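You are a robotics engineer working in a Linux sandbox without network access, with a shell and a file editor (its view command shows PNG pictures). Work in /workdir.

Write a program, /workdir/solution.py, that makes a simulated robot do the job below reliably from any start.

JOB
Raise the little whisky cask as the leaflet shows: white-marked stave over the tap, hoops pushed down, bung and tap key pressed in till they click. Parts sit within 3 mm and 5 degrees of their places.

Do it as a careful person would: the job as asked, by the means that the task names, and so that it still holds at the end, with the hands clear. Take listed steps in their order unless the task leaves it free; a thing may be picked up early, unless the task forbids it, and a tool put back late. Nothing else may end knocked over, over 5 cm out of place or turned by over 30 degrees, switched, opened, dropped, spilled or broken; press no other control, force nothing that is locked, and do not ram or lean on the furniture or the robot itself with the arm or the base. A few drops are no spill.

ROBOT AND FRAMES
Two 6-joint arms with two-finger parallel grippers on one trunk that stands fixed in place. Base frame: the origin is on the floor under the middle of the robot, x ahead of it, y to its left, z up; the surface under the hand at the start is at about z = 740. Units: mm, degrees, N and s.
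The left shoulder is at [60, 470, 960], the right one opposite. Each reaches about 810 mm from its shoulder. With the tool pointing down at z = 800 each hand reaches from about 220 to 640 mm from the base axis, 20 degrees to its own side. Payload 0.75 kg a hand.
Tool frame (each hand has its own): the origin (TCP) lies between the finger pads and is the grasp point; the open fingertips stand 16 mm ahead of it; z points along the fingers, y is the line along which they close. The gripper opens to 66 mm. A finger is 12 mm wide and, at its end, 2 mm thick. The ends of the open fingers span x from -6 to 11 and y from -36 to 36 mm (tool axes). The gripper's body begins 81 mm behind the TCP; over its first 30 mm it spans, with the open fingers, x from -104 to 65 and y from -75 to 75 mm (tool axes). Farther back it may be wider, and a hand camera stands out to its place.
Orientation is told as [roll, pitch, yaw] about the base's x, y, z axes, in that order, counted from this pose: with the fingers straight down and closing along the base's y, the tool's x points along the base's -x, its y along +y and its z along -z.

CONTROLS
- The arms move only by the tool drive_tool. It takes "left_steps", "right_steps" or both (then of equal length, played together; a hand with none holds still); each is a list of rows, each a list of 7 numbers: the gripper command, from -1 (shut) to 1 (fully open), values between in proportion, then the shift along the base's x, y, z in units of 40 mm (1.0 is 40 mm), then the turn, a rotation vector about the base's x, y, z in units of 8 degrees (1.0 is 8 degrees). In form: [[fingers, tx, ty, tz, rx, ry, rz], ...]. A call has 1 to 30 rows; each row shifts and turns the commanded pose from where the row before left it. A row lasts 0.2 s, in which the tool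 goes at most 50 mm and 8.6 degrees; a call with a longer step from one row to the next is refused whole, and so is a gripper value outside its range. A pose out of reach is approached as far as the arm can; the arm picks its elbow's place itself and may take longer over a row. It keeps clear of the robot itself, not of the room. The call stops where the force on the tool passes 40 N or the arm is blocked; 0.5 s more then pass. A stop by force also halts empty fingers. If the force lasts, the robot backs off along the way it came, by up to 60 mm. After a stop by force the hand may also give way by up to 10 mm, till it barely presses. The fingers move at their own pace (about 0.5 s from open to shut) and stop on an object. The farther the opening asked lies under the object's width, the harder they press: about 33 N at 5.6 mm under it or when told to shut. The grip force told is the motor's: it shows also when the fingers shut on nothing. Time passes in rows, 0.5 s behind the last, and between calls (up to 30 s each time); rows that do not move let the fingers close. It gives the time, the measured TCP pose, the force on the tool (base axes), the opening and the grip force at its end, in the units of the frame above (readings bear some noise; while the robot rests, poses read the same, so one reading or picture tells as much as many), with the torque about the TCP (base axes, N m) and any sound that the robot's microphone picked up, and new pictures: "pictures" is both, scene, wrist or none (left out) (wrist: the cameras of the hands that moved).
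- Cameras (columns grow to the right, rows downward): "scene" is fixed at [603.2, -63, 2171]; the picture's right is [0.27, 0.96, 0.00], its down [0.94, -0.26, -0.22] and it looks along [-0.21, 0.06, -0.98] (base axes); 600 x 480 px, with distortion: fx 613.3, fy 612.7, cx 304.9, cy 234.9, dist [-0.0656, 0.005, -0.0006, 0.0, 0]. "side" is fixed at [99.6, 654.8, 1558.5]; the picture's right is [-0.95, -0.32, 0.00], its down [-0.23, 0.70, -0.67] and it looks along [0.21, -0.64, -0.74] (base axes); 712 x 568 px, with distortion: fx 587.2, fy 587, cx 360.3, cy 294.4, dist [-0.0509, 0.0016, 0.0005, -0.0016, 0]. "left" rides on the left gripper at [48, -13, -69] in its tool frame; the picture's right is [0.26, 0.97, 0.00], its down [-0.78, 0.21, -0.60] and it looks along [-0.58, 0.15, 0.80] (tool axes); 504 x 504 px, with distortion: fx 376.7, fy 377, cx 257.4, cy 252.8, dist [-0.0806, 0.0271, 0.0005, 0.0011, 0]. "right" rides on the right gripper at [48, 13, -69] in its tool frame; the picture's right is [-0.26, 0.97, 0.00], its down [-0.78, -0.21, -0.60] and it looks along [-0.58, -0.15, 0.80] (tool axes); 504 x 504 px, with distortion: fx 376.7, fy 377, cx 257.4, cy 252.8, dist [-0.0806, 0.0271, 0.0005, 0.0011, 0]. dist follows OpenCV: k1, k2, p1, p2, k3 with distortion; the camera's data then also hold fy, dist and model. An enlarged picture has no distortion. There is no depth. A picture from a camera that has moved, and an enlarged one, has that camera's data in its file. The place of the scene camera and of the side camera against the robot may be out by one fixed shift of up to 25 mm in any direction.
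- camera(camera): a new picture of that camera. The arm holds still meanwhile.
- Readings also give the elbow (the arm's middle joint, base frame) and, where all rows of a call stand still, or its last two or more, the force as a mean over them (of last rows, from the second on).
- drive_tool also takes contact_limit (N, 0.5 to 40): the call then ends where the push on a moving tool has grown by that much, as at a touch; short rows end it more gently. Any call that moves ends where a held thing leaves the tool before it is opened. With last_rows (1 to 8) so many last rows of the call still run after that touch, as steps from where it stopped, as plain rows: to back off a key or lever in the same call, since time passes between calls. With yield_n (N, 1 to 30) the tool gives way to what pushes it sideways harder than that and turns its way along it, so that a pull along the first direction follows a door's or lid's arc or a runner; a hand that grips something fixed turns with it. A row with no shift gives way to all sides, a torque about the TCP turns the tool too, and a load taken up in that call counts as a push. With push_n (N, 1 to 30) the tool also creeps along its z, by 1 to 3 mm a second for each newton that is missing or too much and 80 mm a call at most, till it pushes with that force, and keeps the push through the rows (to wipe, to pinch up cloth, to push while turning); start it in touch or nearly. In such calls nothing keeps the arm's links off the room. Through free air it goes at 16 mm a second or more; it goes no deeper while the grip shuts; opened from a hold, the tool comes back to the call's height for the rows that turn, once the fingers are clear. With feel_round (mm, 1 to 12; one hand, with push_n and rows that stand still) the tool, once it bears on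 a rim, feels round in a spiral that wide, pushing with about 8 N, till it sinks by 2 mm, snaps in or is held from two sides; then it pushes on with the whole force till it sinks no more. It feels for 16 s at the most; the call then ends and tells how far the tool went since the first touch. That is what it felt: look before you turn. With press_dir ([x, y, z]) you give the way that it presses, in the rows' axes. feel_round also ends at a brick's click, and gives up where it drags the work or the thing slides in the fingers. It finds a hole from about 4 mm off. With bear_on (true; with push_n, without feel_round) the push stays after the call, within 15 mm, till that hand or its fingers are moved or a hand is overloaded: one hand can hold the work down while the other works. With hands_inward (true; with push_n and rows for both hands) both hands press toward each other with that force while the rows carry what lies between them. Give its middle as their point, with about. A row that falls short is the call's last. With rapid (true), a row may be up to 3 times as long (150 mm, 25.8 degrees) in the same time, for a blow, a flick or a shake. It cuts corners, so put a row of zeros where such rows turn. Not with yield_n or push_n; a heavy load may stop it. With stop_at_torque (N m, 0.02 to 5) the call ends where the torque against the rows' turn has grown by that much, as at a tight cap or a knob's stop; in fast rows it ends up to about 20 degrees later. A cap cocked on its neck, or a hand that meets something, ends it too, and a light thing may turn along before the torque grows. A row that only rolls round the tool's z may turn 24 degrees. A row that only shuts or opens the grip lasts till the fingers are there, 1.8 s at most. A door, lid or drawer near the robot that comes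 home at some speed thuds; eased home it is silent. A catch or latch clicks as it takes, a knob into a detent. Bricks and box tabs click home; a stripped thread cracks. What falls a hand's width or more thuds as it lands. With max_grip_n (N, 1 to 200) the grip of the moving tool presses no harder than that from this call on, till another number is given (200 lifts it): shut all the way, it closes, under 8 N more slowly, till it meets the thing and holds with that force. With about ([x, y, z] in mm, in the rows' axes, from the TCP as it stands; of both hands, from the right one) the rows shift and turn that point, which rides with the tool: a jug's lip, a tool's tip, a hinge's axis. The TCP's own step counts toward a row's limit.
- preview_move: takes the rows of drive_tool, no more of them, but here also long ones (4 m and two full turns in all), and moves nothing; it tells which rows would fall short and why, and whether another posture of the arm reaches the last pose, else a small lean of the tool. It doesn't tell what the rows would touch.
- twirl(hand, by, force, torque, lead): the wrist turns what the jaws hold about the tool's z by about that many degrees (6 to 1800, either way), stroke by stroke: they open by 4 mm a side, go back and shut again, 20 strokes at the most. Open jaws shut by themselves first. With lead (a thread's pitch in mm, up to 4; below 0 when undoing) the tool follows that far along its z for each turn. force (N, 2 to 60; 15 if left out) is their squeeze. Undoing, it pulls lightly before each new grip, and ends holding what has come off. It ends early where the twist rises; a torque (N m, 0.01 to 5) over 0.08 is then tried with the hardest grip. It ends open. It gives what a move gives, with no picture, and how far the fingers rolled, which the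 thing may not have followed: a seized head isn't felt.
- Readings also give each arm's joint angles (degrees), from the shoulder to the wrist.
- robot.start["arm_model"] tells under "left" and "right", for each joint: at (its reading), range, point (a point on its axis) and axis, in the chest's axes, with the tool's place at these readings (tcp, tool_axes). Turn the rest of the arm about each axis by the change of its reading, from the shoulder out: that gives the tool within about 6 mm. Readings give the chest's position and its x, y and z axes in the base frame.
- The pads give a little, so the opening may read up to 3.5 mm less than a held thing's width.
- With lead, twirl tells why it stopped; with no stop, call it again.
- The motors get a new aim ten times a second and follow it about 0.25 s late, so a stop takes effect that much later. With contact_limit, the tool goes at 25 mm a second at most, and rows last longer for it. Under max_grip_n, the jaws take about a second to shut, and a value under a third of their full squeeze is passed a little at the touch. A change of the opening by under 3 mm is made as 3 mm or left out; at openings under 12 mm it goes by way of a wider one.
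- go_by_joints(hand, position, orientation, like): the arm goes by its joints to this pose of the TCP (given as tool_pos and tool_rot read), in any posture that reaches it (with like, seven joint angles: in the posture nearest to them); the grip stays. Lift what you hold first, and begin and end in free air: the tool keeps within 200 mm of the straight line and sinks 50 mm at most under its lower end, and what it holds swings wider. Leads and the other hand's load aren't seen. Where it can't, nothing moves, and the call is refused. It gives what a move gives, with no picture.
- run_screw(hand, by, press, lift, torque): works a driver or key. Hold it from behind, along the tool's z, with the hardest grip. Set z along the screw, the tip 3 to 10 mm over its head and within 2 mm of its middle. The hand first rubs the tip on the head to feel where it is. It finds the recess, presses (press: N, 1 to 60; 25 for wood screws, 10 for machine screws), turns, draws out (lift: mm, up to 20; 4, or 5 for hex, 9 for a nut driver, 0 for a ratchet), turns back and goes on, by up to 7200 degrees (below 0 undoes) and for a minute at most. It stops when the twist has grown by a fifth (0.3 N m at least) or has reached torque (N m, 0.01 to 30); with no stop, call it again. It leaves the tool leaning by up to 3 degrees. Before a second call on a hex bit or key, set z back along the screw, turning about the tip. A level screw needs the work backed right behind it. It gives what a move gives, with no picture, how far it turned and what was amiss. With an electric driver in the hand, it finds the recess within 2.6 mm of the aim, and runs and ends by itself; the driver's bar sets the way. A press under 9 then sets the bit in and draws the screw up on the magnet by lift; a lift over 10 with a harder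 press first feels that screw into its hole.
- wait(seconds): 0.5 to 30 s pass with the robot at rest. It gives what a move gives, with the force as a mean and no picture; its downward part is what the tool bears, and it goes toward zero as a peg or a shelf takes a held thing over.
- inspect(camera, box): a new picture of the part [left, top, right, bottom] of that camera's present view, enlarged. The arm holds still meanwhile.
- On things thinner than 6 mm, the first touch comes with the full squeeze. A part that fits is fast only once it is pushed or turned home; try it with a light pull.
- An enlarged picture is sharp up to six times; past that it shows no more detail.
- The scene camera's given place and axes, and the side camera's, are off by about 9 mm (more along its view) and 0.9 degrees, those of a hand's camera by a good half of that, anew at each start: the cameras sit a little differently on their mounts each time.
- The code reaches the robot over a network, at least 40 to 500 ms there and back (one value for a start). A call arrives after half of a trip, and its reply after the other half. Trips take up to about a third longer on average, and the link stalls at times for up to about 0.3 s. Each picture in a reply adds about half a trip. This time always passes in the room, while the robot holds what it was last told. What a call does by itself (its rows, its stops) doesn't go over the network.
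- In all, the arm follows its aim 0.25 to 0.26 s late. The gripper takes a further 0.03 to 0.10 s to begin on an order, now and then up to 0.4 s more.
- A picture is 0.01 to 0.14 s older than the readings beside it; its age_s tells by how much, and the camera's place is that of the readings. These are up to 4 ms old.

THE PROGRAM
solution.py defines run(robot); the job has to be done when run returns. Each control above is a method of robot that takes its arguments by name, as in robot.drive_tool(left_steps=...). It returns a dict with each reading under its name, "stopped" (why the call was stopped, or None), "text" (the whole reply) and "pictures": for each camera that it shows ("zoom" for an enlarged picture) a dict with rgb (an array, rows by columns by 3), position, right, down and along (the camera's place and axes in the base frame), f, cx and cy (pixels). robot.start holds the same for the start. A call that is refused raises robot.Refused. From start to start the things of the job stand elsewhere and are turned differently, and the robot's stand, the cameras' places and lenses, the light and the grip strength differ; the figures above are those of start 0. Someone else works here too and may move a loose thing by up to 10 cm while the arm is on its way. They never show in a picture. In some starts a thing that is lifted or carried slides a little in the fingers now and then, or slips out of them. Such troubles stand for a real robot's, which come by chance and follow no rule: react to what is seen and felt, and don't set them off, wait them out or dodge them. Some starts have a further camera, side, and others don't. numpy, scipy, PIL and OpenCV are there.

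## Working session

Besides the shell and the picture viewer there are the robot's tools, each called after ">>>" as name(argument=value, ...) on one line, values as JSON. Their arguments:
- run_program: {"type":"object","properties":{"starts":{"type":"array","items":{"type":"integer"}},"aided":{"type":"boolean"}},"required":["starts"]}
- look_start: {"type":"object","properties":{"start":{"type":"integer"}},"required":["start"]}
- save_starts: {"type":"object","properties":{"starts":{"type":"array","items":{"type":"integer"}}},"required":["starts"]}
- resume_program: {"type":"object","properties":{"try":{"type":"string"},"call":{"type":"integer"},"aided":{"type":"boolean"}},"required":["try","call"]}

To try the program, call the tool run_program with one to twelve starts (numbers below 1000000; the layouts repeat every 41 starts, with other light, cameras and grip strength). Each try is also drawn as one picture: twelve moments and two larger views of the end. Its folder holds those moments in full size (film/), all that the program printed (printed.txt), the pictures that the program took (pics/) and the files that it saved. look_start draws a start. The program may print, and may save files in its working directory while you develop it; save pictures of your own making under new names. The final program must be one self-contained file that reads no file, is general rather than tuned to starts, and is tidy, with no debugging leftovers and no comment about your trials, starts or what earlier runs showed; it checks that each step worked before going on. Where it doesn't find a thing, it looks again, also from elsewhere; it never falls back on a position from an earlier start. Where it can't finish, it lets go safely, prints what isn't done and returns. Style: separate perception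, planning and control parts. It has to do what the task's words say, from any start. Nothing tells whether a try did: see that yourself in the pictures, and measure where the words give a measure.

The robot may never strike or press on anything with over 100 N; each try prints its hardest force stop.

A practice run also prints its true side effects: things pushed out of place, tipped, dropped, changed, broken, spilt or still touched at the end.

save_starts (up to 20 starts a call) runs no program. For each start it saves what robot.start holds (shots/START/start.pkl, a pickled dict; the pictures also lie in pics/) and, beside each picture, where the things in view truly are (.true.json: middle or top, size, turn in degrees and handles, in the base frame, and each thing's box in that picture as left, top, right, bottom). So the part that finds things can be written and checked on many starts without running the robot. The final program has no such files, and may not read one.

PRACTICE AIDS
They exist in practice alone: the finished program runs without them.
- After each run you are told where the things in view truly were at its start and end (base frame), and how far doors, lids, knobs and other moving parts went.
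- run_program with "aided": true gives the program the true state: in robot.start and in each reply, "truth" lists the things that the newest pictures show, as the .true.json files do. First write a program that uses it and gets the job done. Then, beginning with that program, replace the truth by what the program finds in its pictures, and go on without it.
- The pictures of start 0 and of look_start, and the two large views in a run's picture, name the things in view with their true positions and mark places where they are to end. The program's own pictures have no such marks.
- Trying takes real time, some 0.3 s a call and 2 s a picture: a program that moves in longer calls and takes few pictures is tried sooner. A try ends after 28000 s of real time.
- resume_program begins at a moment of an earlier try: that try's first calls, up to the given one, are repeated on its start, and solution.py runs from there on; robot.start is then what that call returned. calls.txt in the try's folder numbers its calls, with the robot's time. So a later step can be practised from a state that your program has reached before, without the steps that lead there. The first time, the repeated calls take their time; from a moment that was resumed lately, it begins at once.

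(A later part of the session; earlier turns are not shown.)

```bash
cd /workdir && ls src && cat build.sh && wc -l src/*.py
```

```text
10_geometry.py
20_shapes.py
25_world.py
30_pictures.py
35_calibration.py
40_things.py
50_paths.py
55_routes.py
57_views.py
60_servo.py
65_hands.py
67_lookout.py
70_job.py
dev_trace.py
#!/bin/bash
# ./build.sh [dev]
cd /workdir; cat src/[0-9]*.py > solution.py
if [ "$1" = dev ]; then cat src/dev_trace.py >> solution.py; fi
python3 -m py_compile solution.py && wc -l solution.py
   210 src/10_geometry.py
   309 src/20_shapes.py
   190 src/25_world.py
   312 src/30_pictures.py
   115 src/35_calibration.py
   262 src/40_things.py
    98 src/50_paths.py
   300 src/55_routes.py
   112 src/57_views.py
   151 src/60_servo.py
   251 src/65_hands.py
   169 src/67_lookout.py
   200 src/70_job.py
   123 src/dev_trace.py
  2802 total
```

```bash
cd /workdir && grep -n "def table_grid" -A22 src/25_world.py; grep -n "def grips_for" -A60 src/55_routes.py; grep -n "def hand_balls" -A40 src/*.py
```

```text
42:def table_grid(spacing):
43-    return grid(np.arange(-200, 265, spacing), np.arange(-372, 405, spacing), [0])
44-
45-
46-def cask_radius(z):
47-    return 66.03 - (z - BASE.FLOOR) * np.tan(LEAN * RAD)
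48-
49-
50-def groove_place(pose):
51-    """The place at which a stave with this pose stands, or None if it is not at the groove."""
52-    if length(pose.t[:2]) < 80 and pose.t[2] > 50 and pose.R[2, 2] > 0.9:
53-        return round((azimuth_of(pose.t) - 180) / 30) % 12
54-    return None
55-
56-
57-class Thing:
58-    """A loose part and the pose in which it is to end.  Its pose is None while nobody knows where it is."""
59-
60-    def __init__(self, name, shape, home=None, pose=None):
61-        self.name, self.shape, self.home, self.pose = name, shape, home, pose
62-        self.looks, self.sure, self.failed_grips = shape, pose is not None, []
63-
64-    @property
31:def grips_for(shape):
32-    """The ways to hold a shape; a grip's pose is the tool's in the shape's frame."""
33-    if shape is STAVE:
34-        bites = (14, 20, 0), (10.5, 18, 0.4), (7.5, 16, 1.0)
35-        spots = [(0, span(65, 5))] + [(x, np.r_[-65:-34:5, 35:66:5]) for x in (-3.5, 3.5)]
36-        by_top = [pinches((x, 0, STAVE.LENGTH), EZ, EY, tilts, bite, STAVE.THICKNESS, opening, cost + abs(x) / 10)
37-                  for bite, opening, cost in bites for x, tilts in spots]
38-        by_edges = [pinches((0, 4.5 * side, z), side * EY, EX, span(40, 20), 7.5, width, width + 14, cost)
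39-                    for side in (-1, 1) for z, width, cost in ((124, 28, 3), (95, 29, 3), (45, 31, 4))]
40-        return sum(by_top + by_edges, [])
41-    if shape is LID:
42-        return pinches(LID.TOP * EZ, EZ, EY, span(50, 10), 13.5, 2 * LID.COLLAR, 48)
43-    if shape is BUNG:
44-        head = (BUNG.SHANK + BUNG.BEVEL) / 2 * EZ
45-        spots = (BUNG.TOP * EZ, EZ, 13.5, 0), (head + BUNG.RADIUS * EX, EX, 20, 1)
46-        return [grip for (edge, up, bite, cost), (opening, more) in itertools.product(spots, ((44, 0), (35, 1)))
47-                for grip in pinches(edge, up, EY, span(50, 10), bite, 2 * BUNG.RADIUS, opening, cost + more)]
48-    if shape is KEY:
49-        up = KEY.rests[0].R[2]
50-        lying = [pinches(KEY.middle + KEY.THICKNESS / 2 * EY, up, EX, (-40, -20, 0, 20, 30, 35, 38, 41, 44, 47, 49), 7.5,
51-                         KEY.WIDTH, opening, cost) for opening, cost in ((52, 0), (43, 1))]
52-        by_shank = pinches((0, 5, 7.5), up, EX, span(45, 15), 11, 10, 22, 2)
53-        by_ends = pinches((0, 0, KEY.TOP / 2), up, np.cross(EX, up), span(45, 15), 7, KEY.TOP, 48, 4)
54-        standing_up = pinches(KEY.TOP * EZ, EZ, EX, span(45, 5), 12, KEY.WIDTH, 52)
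55-        spots = [((0, 5, 6), yaw, 11, 10, 33) for yaw in (-35, -18, 18, 35)]
56-        spots += [((16 * side, 3, 31), 90 - side * yaw, 7.5, 16, 35) for side in (-1, 1) for yaw in (0, 18, 35)]
57-        aslant = [grip._replace(rough=True) for spot, yaw, *sizes in spots
58-                  for grip in pinches(spot, up, turn(yaw * up) @ EX, span(60, 15), *sizes, 8) if fits_round(KEY, grip)]
59-        return sum(lying, []) + by_shank + by_ends + standing_up + aslant
60-    up, outward = turn(-LEAN * EY) @ EZ, turn(-LEAN * EY) @ EX
61-    return pinches((shape.top_radius, 0, shape.HEIGHT), up, outward, span(50, 10), HOOP_BITE, shape.WALL, 14)
62-
63-
64-def seated(grip, meant):
65-    """A grip once the pads have squared and centred the thing; along them it stays as it was."""
66-    step = Pose().step_to(meant.inverse() @ grip)
67-    return meant @ Pose().moved(step * (1, 0, 1, 0, 1, 0))
68-
69-
70-class Station:
71-    """Where a thing can be let go: its poses on the way there, first in free air and then in touch."""
72-
73-    def __init__(self, above, down):
74-        self.above, self.down, self.way, self.pose = above, down, above + down, down[-1]
75-
76-
77-def groove_station(place, pose=None):
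78-    lift = 40 if place == 0 else 21
79-    down = [stave_seat(place, lift, -2, 3), stave_seat(place, 0, -2, 3), stave_seat(place)] if pose is None else [pose]
80-    return Station([stave_seat(place, lift, 13, 3), stave_seat(place, lift, 3, 3)], down)
81-
82-
83-def slot_station(pose):
84-    return Station([pose.shifted(height * EZ) for height in (45, 20)], [pose.shifted(11 * EZ), pose])
85-
86-
87-def way_out(thing, solids):
88-    """The least level shift after which a thing on the table has nothing over it."""
89-    skin = thing.pose(thing.shape.skin)
90-    near = [solid for solid in solids if solid.gap(thing.centre) < 170]
91-    for reach in range(0, 73, 8):
src/20_shapes.py:290:def hand_balls(width):
src/20_shapes.py-291-    """Balls (x, y, z, radius) in the tool's frame that stand for fingers, rail, cameras and motor."""
src/20_shapes.py-292-    balls = [(x, y, -98, 22) for x in (-12, 12) for y in range(-56, 57, 28)]
src/20_shapes.py-293-    balls += [(-45, 0, -125, 24), (-80, 0, -135, 28), (0, 0, -135, 36), (0, 0, -170, 36)]
src/20_shapes.py-294-    for side in (-1, 1):
src/20_shapes.py-295-        balls += [(-90, 10 * side, -122, 22), (-68, 8 * side, -110, 21), (50, 12 * side, -82, 16.5)]
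src/20_shapes.py-296-        for back in (0, 0.07, 0.15, 0.23, 0.32, 0.42, 0.53, 0.66, 0.82, 1):
src/20_shapes.py-297-            xs, outwards = (8 + 9.6 * back, 3.2 - 3.8 * back, -1.7 - 17.2 * back), (4.7 * back, 2 + 20.3 * back)
src/20_shapes.py-298-            balls += [(*finger_point(x, d, 16.4 - 47.4 * back, side, width), 0) for x in xs for d in outwards]
src/20_shapes.py-299-        balls += [(*finger_point(x, d, z, side, width), 16)
src/20_shapes.py-300-                  for x, d, z in ((-8, 18, -46), (10, 18, -46), (-14, 24, -68), (12, 24, -68))]
src/20_shapes.py-301-    return np.array(balls, float)
src/20_shapes.py-302-
src/20_shapes.py-303-
src/20_shapes.py-304-BASE, RACK, HOLDER = BaseShape(), RackShape(), HolderShape()
src/20_shapes.py-305-STAVE, PAINTED_STAVE, STAVE_TOP = StaveShape(), StaveShape(0.3), StaveTopShape()
src/20_shapes.py-306-LID, BUNG, KEY = LidShape(), BungShape(), KeyShape()
src/20_shapes.py-307-HOOPS = [HoopShape(radius) for radius in (64.0, 60.45, 57.05)]
src/20_shapes.py-308-
src/20_shapes.py-309-
```

```bash
cd /workdir && grep -n "def press_in" -B2 -A75 src/70_job.py; grep -n "def take" -A75 src/65_hands.py | head -130
```

```text
160-            raise Mishap(f"the {hoop.name} does not go down to its place")
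161-
162:    def press_in(self, thing):
163-        """Set a thing in its hole, then take it anew from above and press it home."""
164-        for force in (30, 34, 36, 36, 36):
165-            self.bring(thing)
166-            if thing.is_home() and (self.world.clicked or thing.shape is LID):
167-                self.world.clicked = False
168-                return
169-            move = pressing_move(self.world, thing)
170-            if move is None:
171-                raise Mishap(f"no hand gets to the {thing.name}")
172-            hand, thing.pose = self.hands[move.arm], move.start.pose
173-            try:
174-                hand.take(thing, move.grip)
175-                hand.press_home(move.end.pose, force)
176-            except Mishap as mishap:
177-                print("Trying again:", mishap)
178-                thing.failed_grips.append((move.arm, move.start.pose @ move.grip.pose))
179-            hand.let_go(move.grip.opening)
180-            self.lookout.find(thing, thing.pose)
181-        raise Mishap(f"the {thing.name} does not go home")
182-
183-    def work(self):
184-        setbacks = 0
185-        while self.to_do:
186-            try:
187-                self.to_do[0][1]()
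188-                del self.to_do[0]
189-                setbacks = 0
190-            except Mishap as mishap:
191-                setbacks += 1
192-                if setbacks == 3:
193-                    print(f"Stopped, as {mishap}. Not done: {', '.join(name for name, _ in self.to_do)}.")
194-                    break
195-        for hand in self.hands.values():
196-            hand.park()
197-
198-
199-def run(robot):
200-    Cooper(robot).work()
120:    def take(self, thing, grip):
121-        """Grip a thing where it rests, after a last look at it."""
122-        arm, servo = self.arm, self.servo
123-        self.reach(standoff(thing.pose @ grip.pose))
124-        servo.open_to(66)
125-        shot, needs_two_views = self.look(), thing.shape in HOOPS and not thing.on_table
126-        sighting = Sighting(None) if needs_two_views else at_rest([shot], thing, self.world.solids([thing]))
127-        if sighting.support > (0.6 if thing.on_table else 0.7) and sighting.count > 12:
128-            thing.pose = sighting.pose
129-        elif thing.on_table and sighting.count > 12 and sighting.support < 0.5:
130-            raise Mishap(f"the {thing.name} is no longer where it was")
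131-        tool = thing.pose @ grip.pose
132-        servo.open_to(grip.opening)
133-        if thing.on_table:
134-            servo.line(tool.shifted(18 * EZ), 60)
135-            servo.settle(tool.shifted(18 * EZ), 1.2, [PAD], (1, 1, 0.2))
136-        servo.line(tool, 40)
137-        if length(arm.tool(PAD) - tool(PAD)) > 7:
138-            raise Mishap(f"the fingers do not get round the {thing.name}")
139-        servo.settle(tool, 1.0, [PAD, *grip.pose.local(thing.shape.marks[:1])], (1, 1, 0.9))
140-        servo.shut()
141-        thing.sure, self.width_held = False, arm.width if grip.rough else grip.width
142-        arm.held, arm.grip = thing, seated(thing.pose.inverse() @ arm.tool, grip.pose)
143-        self.feel()
144-
145-    def feel(self):
146-        """Make sure by the opening that the thing is between the fingers."""
147-        arm = self.arm
148-        if arm.width < 0.2 or abs(arm.width - self.width_held + 1.5) > 3.5:
149-            name, arm.held = arm.held.name, None
150-            raise Mishap(f"the {name} is not in the fingers")
151-
152-    def carry(self, pose, speed):
153-        self.servo.line(pose @ self.arm.grip, speed)
154-        self.feel()
155-
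156-    def lift(self, station):
157-        """Bring the held thing up a station's way; False if something holds it back."""
158-        for pose in station.above[::-1]:
159-            self.carry(pose, 50)
160-        return length(self.arm.held.pose.t - station.above[0].t) < 7
161-
162-    def lower(self, station):
163-        """Bring the held thing down a station's way; False if something holds it up."""
164-        arm, thing = self.arm, self.arm.held
165-        marks = arm.grip.local(thing.shape.marks)
166-        for pose in station.above:
167-            self.carry(pose, 30)
168-            self.servo.settle(pose @ arm.grip, 0.9 if pose is station.above[-1] else 2, marks, (1, 1, 0.4))
169-        for pose in station.down:
170-            self.carry(pose.shifted(-1.2 * EZ), 30)
171-            if thing.pose.t[2] - pose.t[2] > 1.5:
172-                self.carry(pose.shifted(-2 * EZ), 30)
173-            if thing.pose.t[2] - pose.t[2] > 3.5:
174-                return False
175-        return True
176-
177-    def wedge_hoop(self, opening):
178-        """Take a tight hoop anew by its very rim, and press it on till the inner finger nears the staves' tops."""
179-        arm, servo, higher = self.arm, self.servo, self.arm.tool.shifted(4 * EZ)
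180-        arm.held = None
181-        servo.open_to(opening)
182-        servo.line(higher, 20)
183-        servo.settle(higher, 0.8, [PAD])
184-        servo.shut()
185-        servo.press(-14 * EZ, FINGERTIP, arm.tool(FINGERTIP)[2] - CASK_TOP - 0.5)
186-
187-    def press_home(self, home, force):
188-        """Turn the held thing the right way round in its hole and press it down."""
189-        thing = self.arm.held
190-        upright = Pose(home.R, (*home.t[:2], thing.pose.t[2]))
191-        if thing.shape is KEY and angle_between(home.R[:, 0], thing.pose.R[:, 0]) > 1.5:
192-            self.carry(upright, 20)
193-        self.servo.press(-force * EZ, PAD, upright.t[2] - home.t[2] + 5)
194-
195-    def let_go(self, opening):
```

```bash
cd /workdir && cat src/55_routes.py
```

```text
# ======================================================================================
# Planning: grips, and routes from station to station
# ======================================================================================

FINGER_FACE = np.vstack([np.linspace((8, 0, 16.4), (17.6, 0, -31), 100), np.linspace((-1.7, 0, 16.4), (-18.9, 0, -31), 100)])
HOOP_BITE = 10.0

# A rough grip catches a thing by its corners, which only does for moving it about on the table.
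Grip = collections.namedtuple("Grip", "pose width opening cost rough", defaults=[False])


def pinches(edge, up, across, tilts, bite, width, opening, cost=0.0):
    """Grips that close along across over an edge.  The fingers lean by each tilt and reach bite below the edge."""
    along, grips = np.cross(across, up), []
    for tilt, side in itertools.product(tilts, (1, -1)):
        R = axes_from(turn(across * tilt) @ -up, side * across)
        heights, offsets = FINGER_FACE @ R.T @ up, FINGER_FACE @ R.T @ along
        touching = offsets[heights < heights.min() + bite]
        origin = edge - up * (heights.min() + bite) - along * (touching.min() + touching.max()) / 2
        grips.append(Grip(Pose(R, origin), width, opening, cost + 0.6 * (tilt / 60) ** 2))
    return grips


def fits_round(shape, grip):
    """Whether the open fingers of a grip keep clear of the shape."""
    faces = grip.pose(np.vstack([FINGER_FACE + side * grip.opening / 2 * EY for side in (-1, 1)]))
    return min(solid.gap(faces).min() for solid in shape.solids) > 1.5


@functools.cache
def grips_for(shape):
    """The ways to hold a shape; a grip's pose is the tool's in the shape's frame."""
    if shape is STAVE:
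        bites = (14, 20, 0), (10.5, 18, 0.4), (7.5, 16, 1.0)
        spots = [(0, span(65, 5))] + [(x, np.r_[-65:-34:5, 35:66:5]) for x in (-3.5, 3.5)]
        by_top = [pinches((x, 0, STAVE.LENGTH), EZ, EY, tilts, bite, STAVE.THICKNESS, opening, cost + abs(x) / 10)
                  for bite, opening, cost in bites for x, tilts in spots]
        by_edges = [pinches((0, 4.5 * side, z), side * EY, EX, span(40, 20), 7.5, width, width + 14, cost)
                    for side in (-1, 1) for z, width, cost in ((124, 28, 3), (95, 29, 3), (45, 31, 4))]
        return sum(by_top + by_edges, [])
    if shape is LID:
        return pinches(LID.TOP * EZ, EZ, EY, span(50, 10), 13.5, 2 * LID.COLLAR, 48)
    if shape is BUNG:
        head = (BUNG.SHANK + BUNG.BEVEL) / 2 * EZ
        spots = (BUNG.TOP * EZ, EZ, 13.5, 0), (head + BUNG.RADIUS * EX, EX, 20, 1)
        return [grip for (edge, up, bite, cost), (opening, more) in itertools.product(spots, ((44, 0), (35, 1)))
                for grip in pinches(edge, up, EY, span(50, 10), bite, 2 * BUNG.RADIUS, opening, cost + more)]
    if shape is KEY:
        up = KEY.rests[0].R[2]
        lying = [pinches(KEY.middle + KEY.THICKNESS / 2 * EY, up, EX, (-40, -20, 0, 20, 30, 35, 38, 41, 44, 47, 49), 7.5,
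                         KEY.WIDTH, opening, cost) for opening, cost in ((52, 0), (43, 1))]
        by_shank = pinches((0, 5, 7.5), up, EX, span(45, 15), 11, 10, 22, 2)
        by_ends = pinches((0, 0, KEY.TOP / 2), up, np.cross(EX, up), span(45, 15), 7, KEY.TOP, 48, 4)
        standing_up = pinches(KEY.TOP * EZ, EZ, EX, span(45, 5), 12, KEY.WIDTH, 52)
        spots = [((0, 5, 6), yaw, 11, 10, 33) for yaw in (-35, -18, 18, 35)]
        spots += [((16 * side, 3, 31), 90 - side * yaw, 7.5, 16, 35) for side in (-1, 1) for yaw in (0, 18, 35)]
        aslant = [grip._replace(rough=True) for spot, yaw, *sizes in spots
                  for grip in pinches(spot, up, turn(yaw * up) @ EX, span(60, 15), *sizes, 8) if fits_round(KEY, grip)]
        return sum(lying, []) + by_shank + by_ends + standing_up + aslant
    up, outward = turn(-LEAN * EY) @ EZ, turn(-LEAN * EY) @ EX
    return pinches((shape.top_radius, 0, shape.HEIGHT), up, outward, span(50, 10), HOOP_BITE, shape.WALL, 14)


def seated(grip, meant):
    """A grip once the pads have squared and centred the thing; along them it stays as it was."""
    step = Pose().step_to(meant.inverse() @ grip)
    return meant @ Pose().moved(step * (1, 0, 1, 0, 1, 0))


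class Station:
    """Where a thing can be let go: its poses on the way there, first in free air and then in touch."""

    def __init__(self, above, down):
        self.above, self.down, self.way, self.pose = above, down, above + down, down[-1]


def groove_station(place, pose=None):
    lift = 40 if place == 0 else 21
    down = [stave_seat(place, lift, -2, 3), stave_seat(place, 0, -2, 3), stave_seat(place)] if pose is None else [pose]
    return Station([stave_seat(place, lift, 13, 3), stave_seat(place, lift, 3, 3)], down)


def slot_station(pose):
    return Station([pose.shifted(height * EZ) for height in (45, 20)], [pose.shifted(11 * EZ), pose])


def way_out(thing, solids):
    """The least level shift after which a thing on the table has nothing over it."""
    skin = thing.pose(thing.shape.skin)
    near = [solid for solid in solids if solid.gap(thing.centre) < 170]
    for reach in range(0, 73, 8):
        ways = np.array([reach * heading(angle) for angle in range(0, 360, 30)])
        points = skin + (ways[:, None] + np.outer((8, 30, 45, 60, 75), EZ))[:, :, None]
        room = np.min([solid.gap(points).min(-1) for solid in near] + [np.full(points.shape[:2], 20)], axis=0)
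        room = np.minimum(room[:, 1:].min(1), room[:, 0] + (4 if reach else np.inf))
        if room.max() > (6 if reach else 2):
            return ways[room.argmax()]
    return np.zeros(3)


def stations_at(shape, pose, aside=np.zeros(3)):
    """The stations for a thing that rests in this pose, one for each of its symmetries."""
    if shape is STAVE and groove_place(pose) is not None:
        return [groove_station(groove_place(pose), pose)]
    over_cask = shape in HOOPS and length(pose.t[:2]) < 60
    lift = max(52, CASK_TOP + 25 - pose.t[2]) if over_cask else 52
    heights = (lift, 8) if aside.any() else (lift,)
    return [Station([same.shifted(aside + height * EZ) for height in heights], [same]) for same in alike(shape, pose)]


def home_stations(thing):
    """The stations from which a thing gets to its home."""
    def station(pose):
        if thing.shape in HOOPS:
            pose = Pose(pose.R, (0, 0, CASK_TOP + 2 + HOOP_BITE - thing.shape.HEIGHT))
            return Station([pose.shifted(26 * EZ), pose.shifted(8 * EZ)], [pose])
        depth = {LID: LID.UNDERSIDE, BUNG: BUNG.SHANK, KEY: KEY.SHANK}[thing.shape]
        poses = [pose.shifted((depth + height) * EZ) for height in (20, 4, -7.5)]
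        return Station(poses[:2], poses[2:])

    if thing.shape is STAVE:
        return [groove_station(groove_place(thing.home))]
    return [station(pose) for pose in alike(thing.shape, thing.home)]


def varied(world, thing, station, misses):
    """A station's way after so many misses.

    A stave keeps off its neighbours.  If need be it shoulders them aside, and its foot is swung to land elsewhere.
    """
    along, inward, _ = station.pose.R.T
    place = groove_place(station.pose) if thing.shape is STAVE else None
    if place is None:
        shift = 2 * heading(90 * misses) * (misses > 1)
        return Station(*([pose.shifted(shift) for pose in poses] for poses in (station.above, station.down)))
    neighbours = {groove_place(other.pose): other.pose for other in world.staves if other.pose and other is not thing}
    aside = np.mean([stave_seat(k).local(neighbours[k % 12].t)[0] if k % 12 in neighbours else 3 * (k - place)
                     for k in (place - 1, place + 1)])
    sway = np.array([0, 1, -1, 0] if misses else [0]) * (1.5 + 0.5 * misses) * (-1) ** misses
    touching = [station.down[0].shifted((aside + x) * along + min(misses, 1.5) * inward) for x in sway]
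    swung = Pose().turned((0, 1.1, -1.1, 2.2, -2.2, 0)[misses] * np.copysign(1, aside) * EY, STAVE.LENGTH * EZ)
    return Station([pose.shifted(aside * along) @ swung for pose in station.above],
                   [pose @ swung for pose in touching + station.down[1:]])


def standoff(tool):
    """Where the empty hand waits, wide open, before it goes in to this pose."""
    back = tool.shifted(-22 * tool.R[..., 2])
    return back.shifted(np.maximum(tool.t[..., 2] + 30 - back.t[..., 2], 62 - back(FINGERTIP)[..., 2])[..., None] * EZ)


def strain(q):
    """A cost for postures near the joints' limits."""
    return (np.maximum(0, 1 - np.minimum(q - JOINT_LOW, JOINT_HIGH - q) / 25) ** 2).sum(-1)


@functools.cache
def grip_table(shape):
    poses, *numbers = zip(*grips_for(shape))
    return Pose.stack(poses), *np.array(numbers, float)


def grip_costs(arm, shape, station, solids):
    """What each grip costs this arm at a station: infinite if out of reach or without room."""
    poses, widths, openings, costs, roughs = grip_table(shape)
    tools = [pose @ poses for pose in station.way]
    waiting = standoff(tools[-1])
    halfway = Pose(waiting.R, (waiting.t + 2 * tools[-1].t) / 3)
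    postures = arm.joints_for(Pose.stack([*tools, halfway, waiting]), 4)
    flatness = np.maximum(waiting.R[:, 2, 2] + np.cos(65 * RAD), 0)
    cramp = np.maximum(6 - arm.plate_gap(postures[-3]), 0) ** 2
    costs = np.nan_to_num(costs / 2 + 0.4 * strain(postures).max(0) + 12 * flatness + 0.06 * cramp, nan=np.inf)
    costs[(roughs > 0) & (station.pose.t[2] > 30)] = np.inf
    for width, opening in set(zip(widths, openings)):
        least = np.where(np.isfinite(costs) & (widths == width) & (openings == opening), 8.0, np.nan)
        for stage, gap, less in ((-3, opening, 0), (-3, width, -0.5), (-2, opening, 0), (-1, 66, 3), (0, width, 2)):
            some = np.flatnonzero(least > 0.7)
            if len(some):
                room = Room(arm, solids, gap).at(postures[stage, some], 8, tips_on_table=True)
                least[some] = np.minimum(least[some], room - less)
        costs += np.where(least <= 0.7, np.inf, 0.1 * np.fmax(4 - least, 0) ** 2)
    return costs


def distrust(arm, thing, station):
    """A cost for the grips at a station that are like those with which this arm has failed."""
    tools = station.pose @ grip_table(thing.shape)[0]
    return sum(np.exp(-(((tools.R - failed.R) / 0.6) ** 2).sum((1, 2)) - (((tools.t - failed.t) / 50) ** 2).sum(1))
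               for culprit, failed in thing.failed_grips if culprit is arm)


Move = collections.namedtuple("Move", "arm grip start end")


def cheapest_route(arms, shape, starts, relays, goals, costs_at):
    """(cost, moves) from a start to a goal, by way of relays if need be.  Each of them is a list of stations."""
    stops = [starts, *relays, goals]
    tables = [np.array([[costs_at(arm, station) for arm in arms] for station in stop]) for stop in stops]
    least = np.array([table.min(0).ravel() for table in tables])
    pairs = least[:, None] + least[None]
    total, previous = dijkstra(pairs.min(2) + 2, indices=0, return_predecessors=True)
    here, moves = len(stops) - 1, []
    while previous[here] >= 0:
        arm, grip = divmod(pairs[previous[here], here].argmin(), len(grips_for(shape)))
        start, end = (stops[k][tables[k][:, arm, grip].argmin()] for k in (previous[here], here))
        moves.insert(0, Move(arms[arm], grips_for(shape)[grip], start, end))
        here = previous[here]
    return total[-1], moves


def table_relays(world, thing):
    """Free spots on the table, handy for both arms, where a thing can be laid down to be taken anew."""
    shape, solids = thing.shape, world.solids([thing])
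    rest = max(shape.rests, key=lambda rest: rest.R[2] @ thing.pose.R[2])
    radius, apart, count = (20, 35, 36) if shape is STAVE else (max(np.linalg.norm(shape.skin[:, :2], axis=1).max(), 42), 70, 7)
    spots = grid(np.arange(radius - 185, 232 - radius, 8), np.arange(radius - 350, 390 - radius, 8), [0])
    for solid in solids:
        spots = spots[solid.gap(spots + solid.centre * EZ) > radius + 8]
    spots = spots[sorted(set(peaks(-cdist(spots, world.shoulders()).max(1), spots, apart, count)))] if len(spots) else spots
    poses = [standing(*spot, yaw) @ rest for spot in spots for yaw in range(0, 360, 360 if shape.is_round(rest) else 30)]
    return [stations_at(shape, pose) for pose in poses if all(solid.gap(pose(shape.skin)).min() > 4 for solid in solids)]


def upright_relays(world, stave):
    """The free places in the groove and slots in the rack."""
    taken = np.array([other.pose.t for other in world.staves if other.pose is not None] + [stave_seat(0).t])
    stations = [groove_station(place) for place in range(12)]
    stations += [slot_station(RACK_POSE @ RACK.slot(index)) for index in range(12) if stave.on_table]
    return [[station] for station in stations if cdist([station.pose.t], taken).min() > 18]


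def route_home(world, thing, arms):
    """The moves that bring a thing from where it rests to its home."""
    solids = world.solids([thing]) + ([] if thing.on_table else [LOOSE_LAYER])
    starts = stations_at(thing.shape, thing.pose, way_out(thing, solids) if thing.on_table else np.zeros(3))
    goals = home_stations(thing)

    @functools.cache
    def costs_at(arm, station):
        return grip_costs(arm, thing.shape, station, solids) + distrust(arm, thing, station)

    relays = upright_relays(world, thing) if thing.shape is STAVE else []
    cost, moves = cheapest_route(arms, thing.shape, starts, relays, goals, costs_at)
    if cost > 5 and thing.on_table:
        cost, moves = cheapest_route(arms, thing.shape, starts, relays + table_relays(world, thing), goals, costs_at)
    return moves


def pressing_move(world, thing):
    """The arm, the grip and the way round in which a thing that stands in its hole is best pressed home."""
    solids, options = world.solids([thing]) + [LOOSE_LAYER], []
    slants = 8 * (1 + grip_table(thing.shape)[0].R[:, 2, 2])
    for start, arm in itertools.product(stations_at(thing.shape, thing.pose), world.arms):
        home = max(alike(thing.shape, thing.home), key=lambda pose: pose.R[:, 0] @ start.pose.R[:, 0])
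        end = Station([start.pose], [home])
        costs = np.maximum(*(grip_costs(arm, thing.shape, station, solids) for station in (start, end)))
        costs += slants + distrust(arm, thing, start)
        options.append((costs.min(), Move(arm, grips_for(thing.shape)[costs.argmin()], start, end)))
    cost, move = min(options, key=lambda option: option[0])
    return move if np.isfinite(cost) else None


def stave_order(world, marked):
    """The (stave, place) pairs in an order in which the arms can reach them all.

    The ring is taken apart in thought, the handiest place first, and raised the other way round.
    """
    arms = world.arms
    slots = {stations_at(STAVE, stave.pose)[0]: stave for stave in world.staves if stave is not marked}
    at_slots = {(arm, station): grip_costs(arm, STAVE, station, world.solids([stave]))
                for station, stave in slots.items() for arm in arms}
    for costs in at_slots.values():
        costs += 0.007 * np.isfinite(costs).sum()
    grooves, filled, order = [groove_station(place) for place in range(12)], set(range(12)), []

    @functools.cache
    def at_groove(arm, place, neighbours):
        solids = world.solids() + [STAVE.solids[0].placed(stave_seat(other)) for other in neighbours]
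        return grip_costs(arm, STAVE, grooves[place], solids)

    def costs_at(arm, station):
        if station in slots:
            return at_slots[arm, station]
        place = grooves.index(station)
        return at_groove(arm, place, frozenset(others & {(place + side) % 12 for side in (-1, 1)}))

    for _ in range(11):
        options = []
        for place in filled - {0}:
            others = filled - {place}
            relays = [[grooves[free]] for free in range(12) if free not in filled]
            cost, moves = cheapest_route(arms, STAVE, list(slots), relays, [grooves[place]], costs_at)
            beside = sum((place + side) % 12 in others for side in (-1, 1))
            options.append((cost + 0.6 * (place < 6) + 0.3 * beside, place, moves))
        _, place, moves = min(options, key=lambda option: option[0])
        order.append((slots.pop(moves[0].start if moves else next(iter(slots))), place))
        filled.remove(place)
    return [(marked, 0)] + order[::-1]
```

```bash
cd /workdir && cat src/70_job.py; cat src/25_world.py
```

```text
# ======================================================================================
# The job
# ======================================================================================

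class Cooper:
    def __init__(self, robot):
        self.world = World(robot.start)
        self.hands = {arm: Hand(robot, self.world, arm) for arm in self.world.arms}
        for arm, hand in self.hands.items():
            hand.partner = self.hands[self.world.other(arm)]
        self.lookout = Lookout(self.world, list(self.hands.values()))
        self.marked, self.order = None, []
        world = self.world
        self.to_do = [("finding the cask's stand", self.get_bearings), ("finding the parts", self.find_parts),
                      ("raising the staves", self.raise_staves), ("closing the ring", self.close_ring)]
        self.to_do += [("fitting the " + hoop.name, functools.partial(self.fit_hoop, hoop)) for hoop in world.hoops]
        self.to_do += [("pressing in the " + thing.name, functools.partial(self.press_in, thing))
                       for thing in (world.lid, world.bung, world.key)]

    def get_bearings(self):
        left, right = self.hands.values()
        left.find_the_bench(USUAL_STAND)
        right.find_the_bench(left.arm.stand)
        shots = right.calibrate() + left.calibrate()
        self.marked = self.lookout.find_marked_stave(shots)
        self.marked.looks = PAINTED_STAVE
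        self.lookout.measure_leaflet(shots)

    def find_parts(self):
        world = self.world
        self.lookout.search_table([world.lid, *world.hoops, world.bung, world.key], world.arms[0].tool.t)
        self.order = stave_order(world, self.marked)

    def set_down(self, hand, station):
        """Bring the held thing to a station, with a look at the grip from another side before each try."""
        thing, seen = hand.arm.held, []
        hand.reach(station.above[0] @ hand.arm.grip)
        for misses in range(6):
            hand.feel()
            shots = self.lookout.check_grip(hand, seen[-2:])
            if not shots and thing.shape in HOOPS:
                raise Mishap(f"the {thing.name} does not show in the fingers")
            seen += shots[-1:]
            way = varied(self.world, thing, station, misses)
            if hand.lower(way):
                return
            hand.lift(way)
        raise Mishap(f"the {thing.name} does not go down")

    def put_back(self, hand, station):
        """Bring the held thing back to where it was taken; a stave has to find its slot or the groove again."""
        hand.feel()
        if hand.arm.held.shape is STAVE and station.pose.R[2, 2] > 0.9:
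            place = groove_place(station.pose)
            self.set_down(hand, slot_station(station.pose) if place is None else groove_station(place))
        else:
            hand.reach(station.above[0] @ hand.arm.grip)
            hand.lower(station)

    def transfer(self, thing, move):
        """Take a thing and put it at the move's end; if that fails, put it back."""
        hand, thing.pose = self.hands[move.arm], move.start.pose
        if thing.on_table:
            hand.partner.park()
        try:
            hand.take(thing, move.grip)
            if not hand.lift(move.start) and not self.lookout.check_grip(hand):
                raise Mishap(f"the {thing.name} has caught on something")
            self.set_down(hand, move.end)
            if thing.shape is HOOPS[-1] and not thing.on_table:
                hand.wedge_hoop(move.grip.opening)
        except Mishap:
            thing.failed_grips.append((move.arm, move.start.pose @ move.grip.pose))
            with contextlib.suppress(Mishap):
                if move.arm.held:
                    self.put_back(hand, move.start)
            raise
        finally:
            hand.let_go(move.grip.opening)

    def bring(self, thing, anew=False):
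        """Carry a thing to its home, move by move, and see where it is after each."""
        if thing.pose is None:
            self.lookout.find(thing, thing.home)
        for _ in range(9):
            if thing.has_arrived() and not anew:
                return
            moves, anew = route_home(self.world, thing, self.world.arms), False
            if not moves:
                self.lookout.find(thing, thing.pose)
                raise Mishap(f"the {thing.name} is out of reach")
            move = moves[0]
            try:
                self.transfer(thing, move)
            except Mishap as mishap:
                print("Trying again:", mishap)
                self.lookout.find(thing, move.start.pose, move.end.pose)
            else:
                if thing.shape is not STAVE or not self.look_after_stave(self.hands[move.arm], thing):
                    self.lookout.find(thing, move.end.pose, move.start.pose)
        raise Mishap(f"the {thing.name} did not get to its place")

    def look_after_stave(self, hand, stave):
        """See how a stave and its neighbours stand once it is let go; False if it does not show."""
        shots = [hand.look()]
        for other in self.world.staves:
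            if other is not stave and other.pose and length(other.pose.t - stave.pose.t) < 45:
                self.lookout.update(shots, other)
        return self.lookout.update(shots, stave)

    def put_right(self, stave):
        """Look from two sides at a stave that seems amiss; if it is, set it anew or push it onto the liner."""
        self.lookout.find(stave, stave.pose or stave.home)
        self.bring(stave)
        if stave.is_home():
            return
        push = leaning_push(self.world, stave)
        if push is None:
            self.bring(stave, anew=True)
        else:
            self.hands[push.arm].push_in(push)
            self.lookout.find(stave, stave.home)

    def raise_staves(self):
        raised = []
        for stave, place in self.order:
            stave.home = stave_seat(place)
            self.bring(stave)
            raised.append(stave)
            for other in raised:
                if not other.is_home():
                    with contextlib.suppress(Mishap):
                        self.put_right(other)

    def close_ring(self):
        staves = self.world.staves
        for _ in range(4):
            self.lookout.measure_ring(staves)
            amiss = [stave for stave in staves if not stave.is_home()]
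            if not amiss:
                return
            for stave in amiss:
                self.put_right(stave)
        raise Mishap("not all staves lean on the liner")

    def fit_hoop(self, hoop):
        """Drop the hoop over the staves, then drive it down from its highest side, again and again."""
        futile = []
        for _ in range(16):
            self.bring(hoop, anew=len(futile) % 2 == 1 and hoop.over_the_staves().max() > -0.5)
            push = None if hoop.is_home() or hoop.is_home(0.7, 3.9) else driving_push(self.world, hoop, futile)
            if push is None:
                break
            before = hoop.pose
            with contextlib.suppress(Mishap):
                self.hands[push.arm].push_down(push)
            self.lookout.find(hoop, before)
            futile = futile + [push] if length(before.step_to(hoop.pose)[2:5]) < 1 else []
        if not hoop.is_home(2.6, 4.6):
            raise Mishap(f"the {hoop.name} does not go down to its place")

    def press_in(self, thing):
        """Set a thing in its hole, then take it anew from above and press it home."""
        for force in (30, 34, 36, 36, 36):
            self.bring(thing)
            if thing.is_home() and (self.world.clicked or thing.shape is LID):
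                self.world.clicked = False
                return
            move = pressing_move(self.world, thing)
            if move is None:
                raise Mishap(f"no hand gets to the {thing.name}")
            hand, thing.pose = self.hands[move.arm], move.start.pose
            try:
                hand.take(thing, move.grip)
                hand.press_home(move.end.pose, force)
            except Mishap as mishap:
                print("Trying again:", mishap)
                thing.failed_grips.append((move.arm, move.start.pose @ move.grip.pose))
            hand.let_go(move.grip.opening)
            self.lookout.find(thing, thing.pose)
        raise Mishap(f"the {thing.name} does not go home")

    def work(self):
        setbacks = 0
        while self.to_do:
            try:
                self.to_do[0][1]()
                del self.to_do[0]
                setbacks = 0
            except Mishap as mishap:
                setbacks += 1
                if setbacks == 3:
                    print(f"Stopped, as {mishap}. Not done: {', '.join(name for name, _ in self.to_do)}.")
                    break
        for hand in self.hands.values():
            hand.park()


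def run(robot):
    Cooper(robot).work()

# ======================================================================================
# What is known of the bench and the arms
# ======================================================================================
# The bench's frame has its origin on the table under the cask's axis; the tap points along -x.

BASE_POSE = standing(0, 0, 0, 180)
RACK_POSE = standing(11.0, 135.9, 0)
HOLDER_POSE = standing(-15.6, -305.6, 0)
FIXTURES = [(BASE, BASE_POSE), (RACK, RACK_POSE), (HOLDER, HOLDER_POSE)]
FIXTURE_SOLIDS = [solid.placed(pose) for shape, pose in FIXTURES for solid in shape.solids]
USUAL_STAND = standing(-400, 0, -TABLE)
TABLE_CORNER = np.array([-196.0, -366.0])
LOOSE_LAYER = block(-900, 900, -900, 900, -200, 42)
# The neighbouring work on the table, the wall lamps to the right and to the left, and the wall.
KEEP_OUT = [block(-160, 700, 395, 1200, 0, 150), block(120, 700, -500, -315, 365, 560), block(145, 700, 335, 900, 415, 620),
            block(420, 900, -900, 1200, 0, 900)]
PLATE = block(-500, 117, -700, 700, -400, -126.5)
LEAFLET_WIDTH = 425.0
LIMB = drum(45, -30, 330, sides=8)
BALLS_PER_LIMB = 7
ARM_BASE_RADIUS = 130.0
LEAN = 5.0
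CASK_TOP = 202.3


def stave_seat(place, lift=0.0, out=0.0, lean=LEAN):
    """A stave's pose at one of the twelve places, counted from the tap; lift goes along the liner."""
    inner_edge = Pose(about_x(-lean), (0, -BASE.FOOT_APOTHEM - out + lift * np.tan(LEAN * RAD), BASE.FLOOR + lift))
    return standing(0, 0, 0, 270 + 30 * place) @ inner_edge @ Pose(t=(0, -STAVE.THICKNESS / 2, 0))


def leaflet_solid(width):
    return Solid([(x, y, z) for y in (-width / 2, width / 2) for x, z in ((-6, 0), (150, 330), (300, 330), (300, 0))])


def alike(shape, pose):
    """The poses that look the same as this one."""
    return [pose @ Pose(about_z(angle)) for angle in range(0, 360, shape.period)]


def table_grid(spacing):
    return grid(np.arange(-200, 265, spacing), np.arange(-372, 405, spacing), [0])


def cask_radius(z):
    return 66.03 - (z - BASE.FLOOR) * np.tan(LEAN * RAD)


def groove_place(pose):
    """The place at which a stave with this pose stands, or None if it is not at the groove."""
    if length(pose.t[:2]) < 80 and pose.t[2] > 50 and pose.R[2, 2] > 0.9:
        return round((azimuth_of(pose.t) - 180) / 30) % 12
    return None


class Thing:
    """A loose part and the pose in which it is to end.  Its pose is None while nobody knows where it is."""

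    def __init__(self, name, shape, home=None, pose=None):
        self.name, self.shape, self.home, self.pose = name, shape, home, pose
        self.looks, self.sure, self.failed_grips = shape, pose is not None, []

    @property
    def centre(self):
        return self.pose(self.shape.skin.mean(0))

    @property
    def on_table(self):
        return self.centre[2] < 45

    def has_arrived(self):
        """Whether it is at its home, but for being pushed the last of the way."""
        if self.pose is None:
            return False
        offset = self.home.local(self.pose.t)
        if self.shape is STAVE:
            return groove_place(self.pose) is not None and abs(offset[0]) < 3.5 and length(offset[1:]) < 5
        if self.shape in HOOPS:
            rim = self.over_the_staves()
            return length(offset[:2]) < (12 if rim.max() < 1.5 else 1.6) and not self.on_table and rim.mean() < -0.8
        return length(offset[:2]) < 4 and abs(offset[2]) < (3 if self.shape is LID else 14) and self.pose.R[2, 2] > 0.98

    def over_the_staves(self):
        """How high points of a hoop's lower edge are over the staves' tops."""
        return self.pose(circle(self.shape.radius, 0, 12)[:, :3])[:, 2] - CASK_TOP

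    def stands_off(self):
        """How far a stave's upper part is from the liner."""
        return STAVE.CHEST[1] - self.home.local(self.pose(STAVE.CHEST))[1]

    def is_home(self, height=1.5, angle=3.3):
        """Whether it sits at its place, with something to spare."""
        if not self.has_arrived():
            return False
        if self.shape is STAVE:
            return self.stands_off() < 2.5
        offset = self.home.inverse() @ self.pose
        twist = abs(wrap(azimuth_of(offset.R[:, 0]), 180)) if self.shape is KEY else 0
        return offset.t[2] < height and max(twist, angle_between(offset.R[:, 2], EZ)) < angle

    def solids(self):
        return [] if self.pose is None else [solid.placed(self.pose) for solid in self.shape.solids]


class Arm:
    """One arm: its readings, what it holds, and the calibration that turns readings into true poses."""

    def __init__(self, hand, start):
        self.hand, self.chain = hand, Chain(hand, start)
        self.offsets, self.mount, self.stand = np.zeros(6), Pose(), USUAL_STAND
        self.held, self.grip = None, None
        self.read(start)

    def read(self, reply):
        told = self.chain.joints_of(reply[self.hand + "_joint angles"])
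        pose = pose_from_reading(reply[self.hand + "_tool_pos"], reply[self.hand + "_tool_rot"])
        J, weights = self.chain.jacobian(told), np.array([0.1, 0.1, 0.1, 1, 1, 1])
        self.q = told + np.linalg.solve(J.T * weights @ J + np.eye(6), J.T * weights @ self.chain.tool(told).step_to(pose))
        self.width = reply[self.hand + "_gripper_width"]
        if self.held:
            self.held.pose = self.tool @ self.grip.inverse()

    @property
    def tool(self):
        return self.tool_at(self.q)

    def tool_at(self, q):
        return self.stand @ self.chain.tool(q + self.offsets)

    def jacobian(self, point=(0, 0, 0)):
        """The step over the bench of a point of the tool's frame, for one degree of each joint."""
        return np.kron(np.eye(2), self.stand.R) @ self.chain.jacobian(self.q + self.offsets, self.stand.local(self.tool(point)))

    def joints_for(self, tool, spare=0.0):
        """The readings that go with a tool pose; not numbers unless all joints have that much to spare."""
        q = self.chain.solve(self.stand.inverse() @ tool) - self.offsets
        usable = ((q > JOINT_LOW + spare) & (q < JOINT_HIGH - spare)).all(-1, keepdims=True)
        return np.where(usable, q, np.nan)

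    def balls(self, q, width, load=()):
        """Centres and radii of balls that stand for the arm, the hand and points that it carries."""
        tool, joints, _ = self.chain.links(q + self.offsets)
        hand = np.vstack([hand_balls(round(width)), np.c_[np.reshape(load, (-1, 3)), np.zeros(len(load))]])
        share = np.linspace(0, 1, BALLS_PER_LIMB)[:, None]
        limbs = [joints[..., [a], :] * (1 - share) + joints[..., [a + 1], :] * share for a in (1, 2)]
        centres = np.concatenate([tool(hand[:, :3])] + limbs, -2)
        return self.stand(centres), np.r_[hand[:, 3], np.full(2 * BALLS_PER_LIMB, 42.0)]

    def plate_gap(self, q):
        """How far the hand keeps from the plate that the arms stand on, as the robot itself reckons it."""
        balls = hand_balls(30)[hand_balls(30)[:, 3] > 0]
        return (PLATE.gap(self.chain.tool(q)(balls[:, :3]) - self.chain.shoulder * (1, 0, 1)) - balls[:, 3]).min(-1)

    def solids(self):
        """The hand and the limbs, as far as they hide things."""
        joints = self.stand(self.chain.links(self.q + self.offsets)[1])
        limbs = [LIMB.placed(Pose(axes_from(joints[a + 1] - joints[a], (0.1, 1, 0.2)), joints[a])) for a in (1, 2)]
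        return limbs + [solid.placed(self.tool) for solid in hand_solids(round(self.width))]


class World:
    """The arms and the parts.  A grip is the tool's pose in the frame of the thing it holds."""

    def __init__(self, start):
        self.arms = [Arm(hand, start) for hand in HANDS]
        self.staves = [Thing("stave", STAVE, pose=RACK_POSE @ RACK.slot(index)) for index in range(12)]
        self.hoops = [Thing(size + " hoop", shape, standing(0, 0, z))
                      for size, shape, z in zip(("large", "medium", "small"), HOOPS, (95.7, 135.7, 175.5))]
        self.lid = Thing("lid", LID, standing(0, 0, CASK_TOP - LID.UNDERSIDE))
        self.bung = Thing("bung", BUNG, self.lid.home.shifted((LID.TOP - BUNG.SHANK + 1.2) * EZ))
        self.key = Thing("tap key", KEY, standing(-BASE.TAP_X, 0, BASE.TAP_TOP - KEY.SHANK, 90))
        self.loose = self.hoops + [self.lid, self.bung, self.key]
        self.things = self.staves + self.loose
        self.leaflet = leaflet_solid(720).placed(standing(195, 0, 0))
        self.clicked = False

    def other(self, arm):
        return self.arms[1 - self.arms.index(arm)]

    def shoulders(self):
        return np.array([arm.stand(arm.chain.shoulder) for arm in self.arms])

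    def solids(self, without=()):
        left, right = self.shoulders()
        plate = PLATE.placed(Pose(axes_from(EZ, left - right), (left + right) / 2))
        parts = [solid for thing in self.things if thing not in without for solid in thing.solids()]
        return FIXTURE_SOLIDS + [plate, self.leaflet] + parts
```

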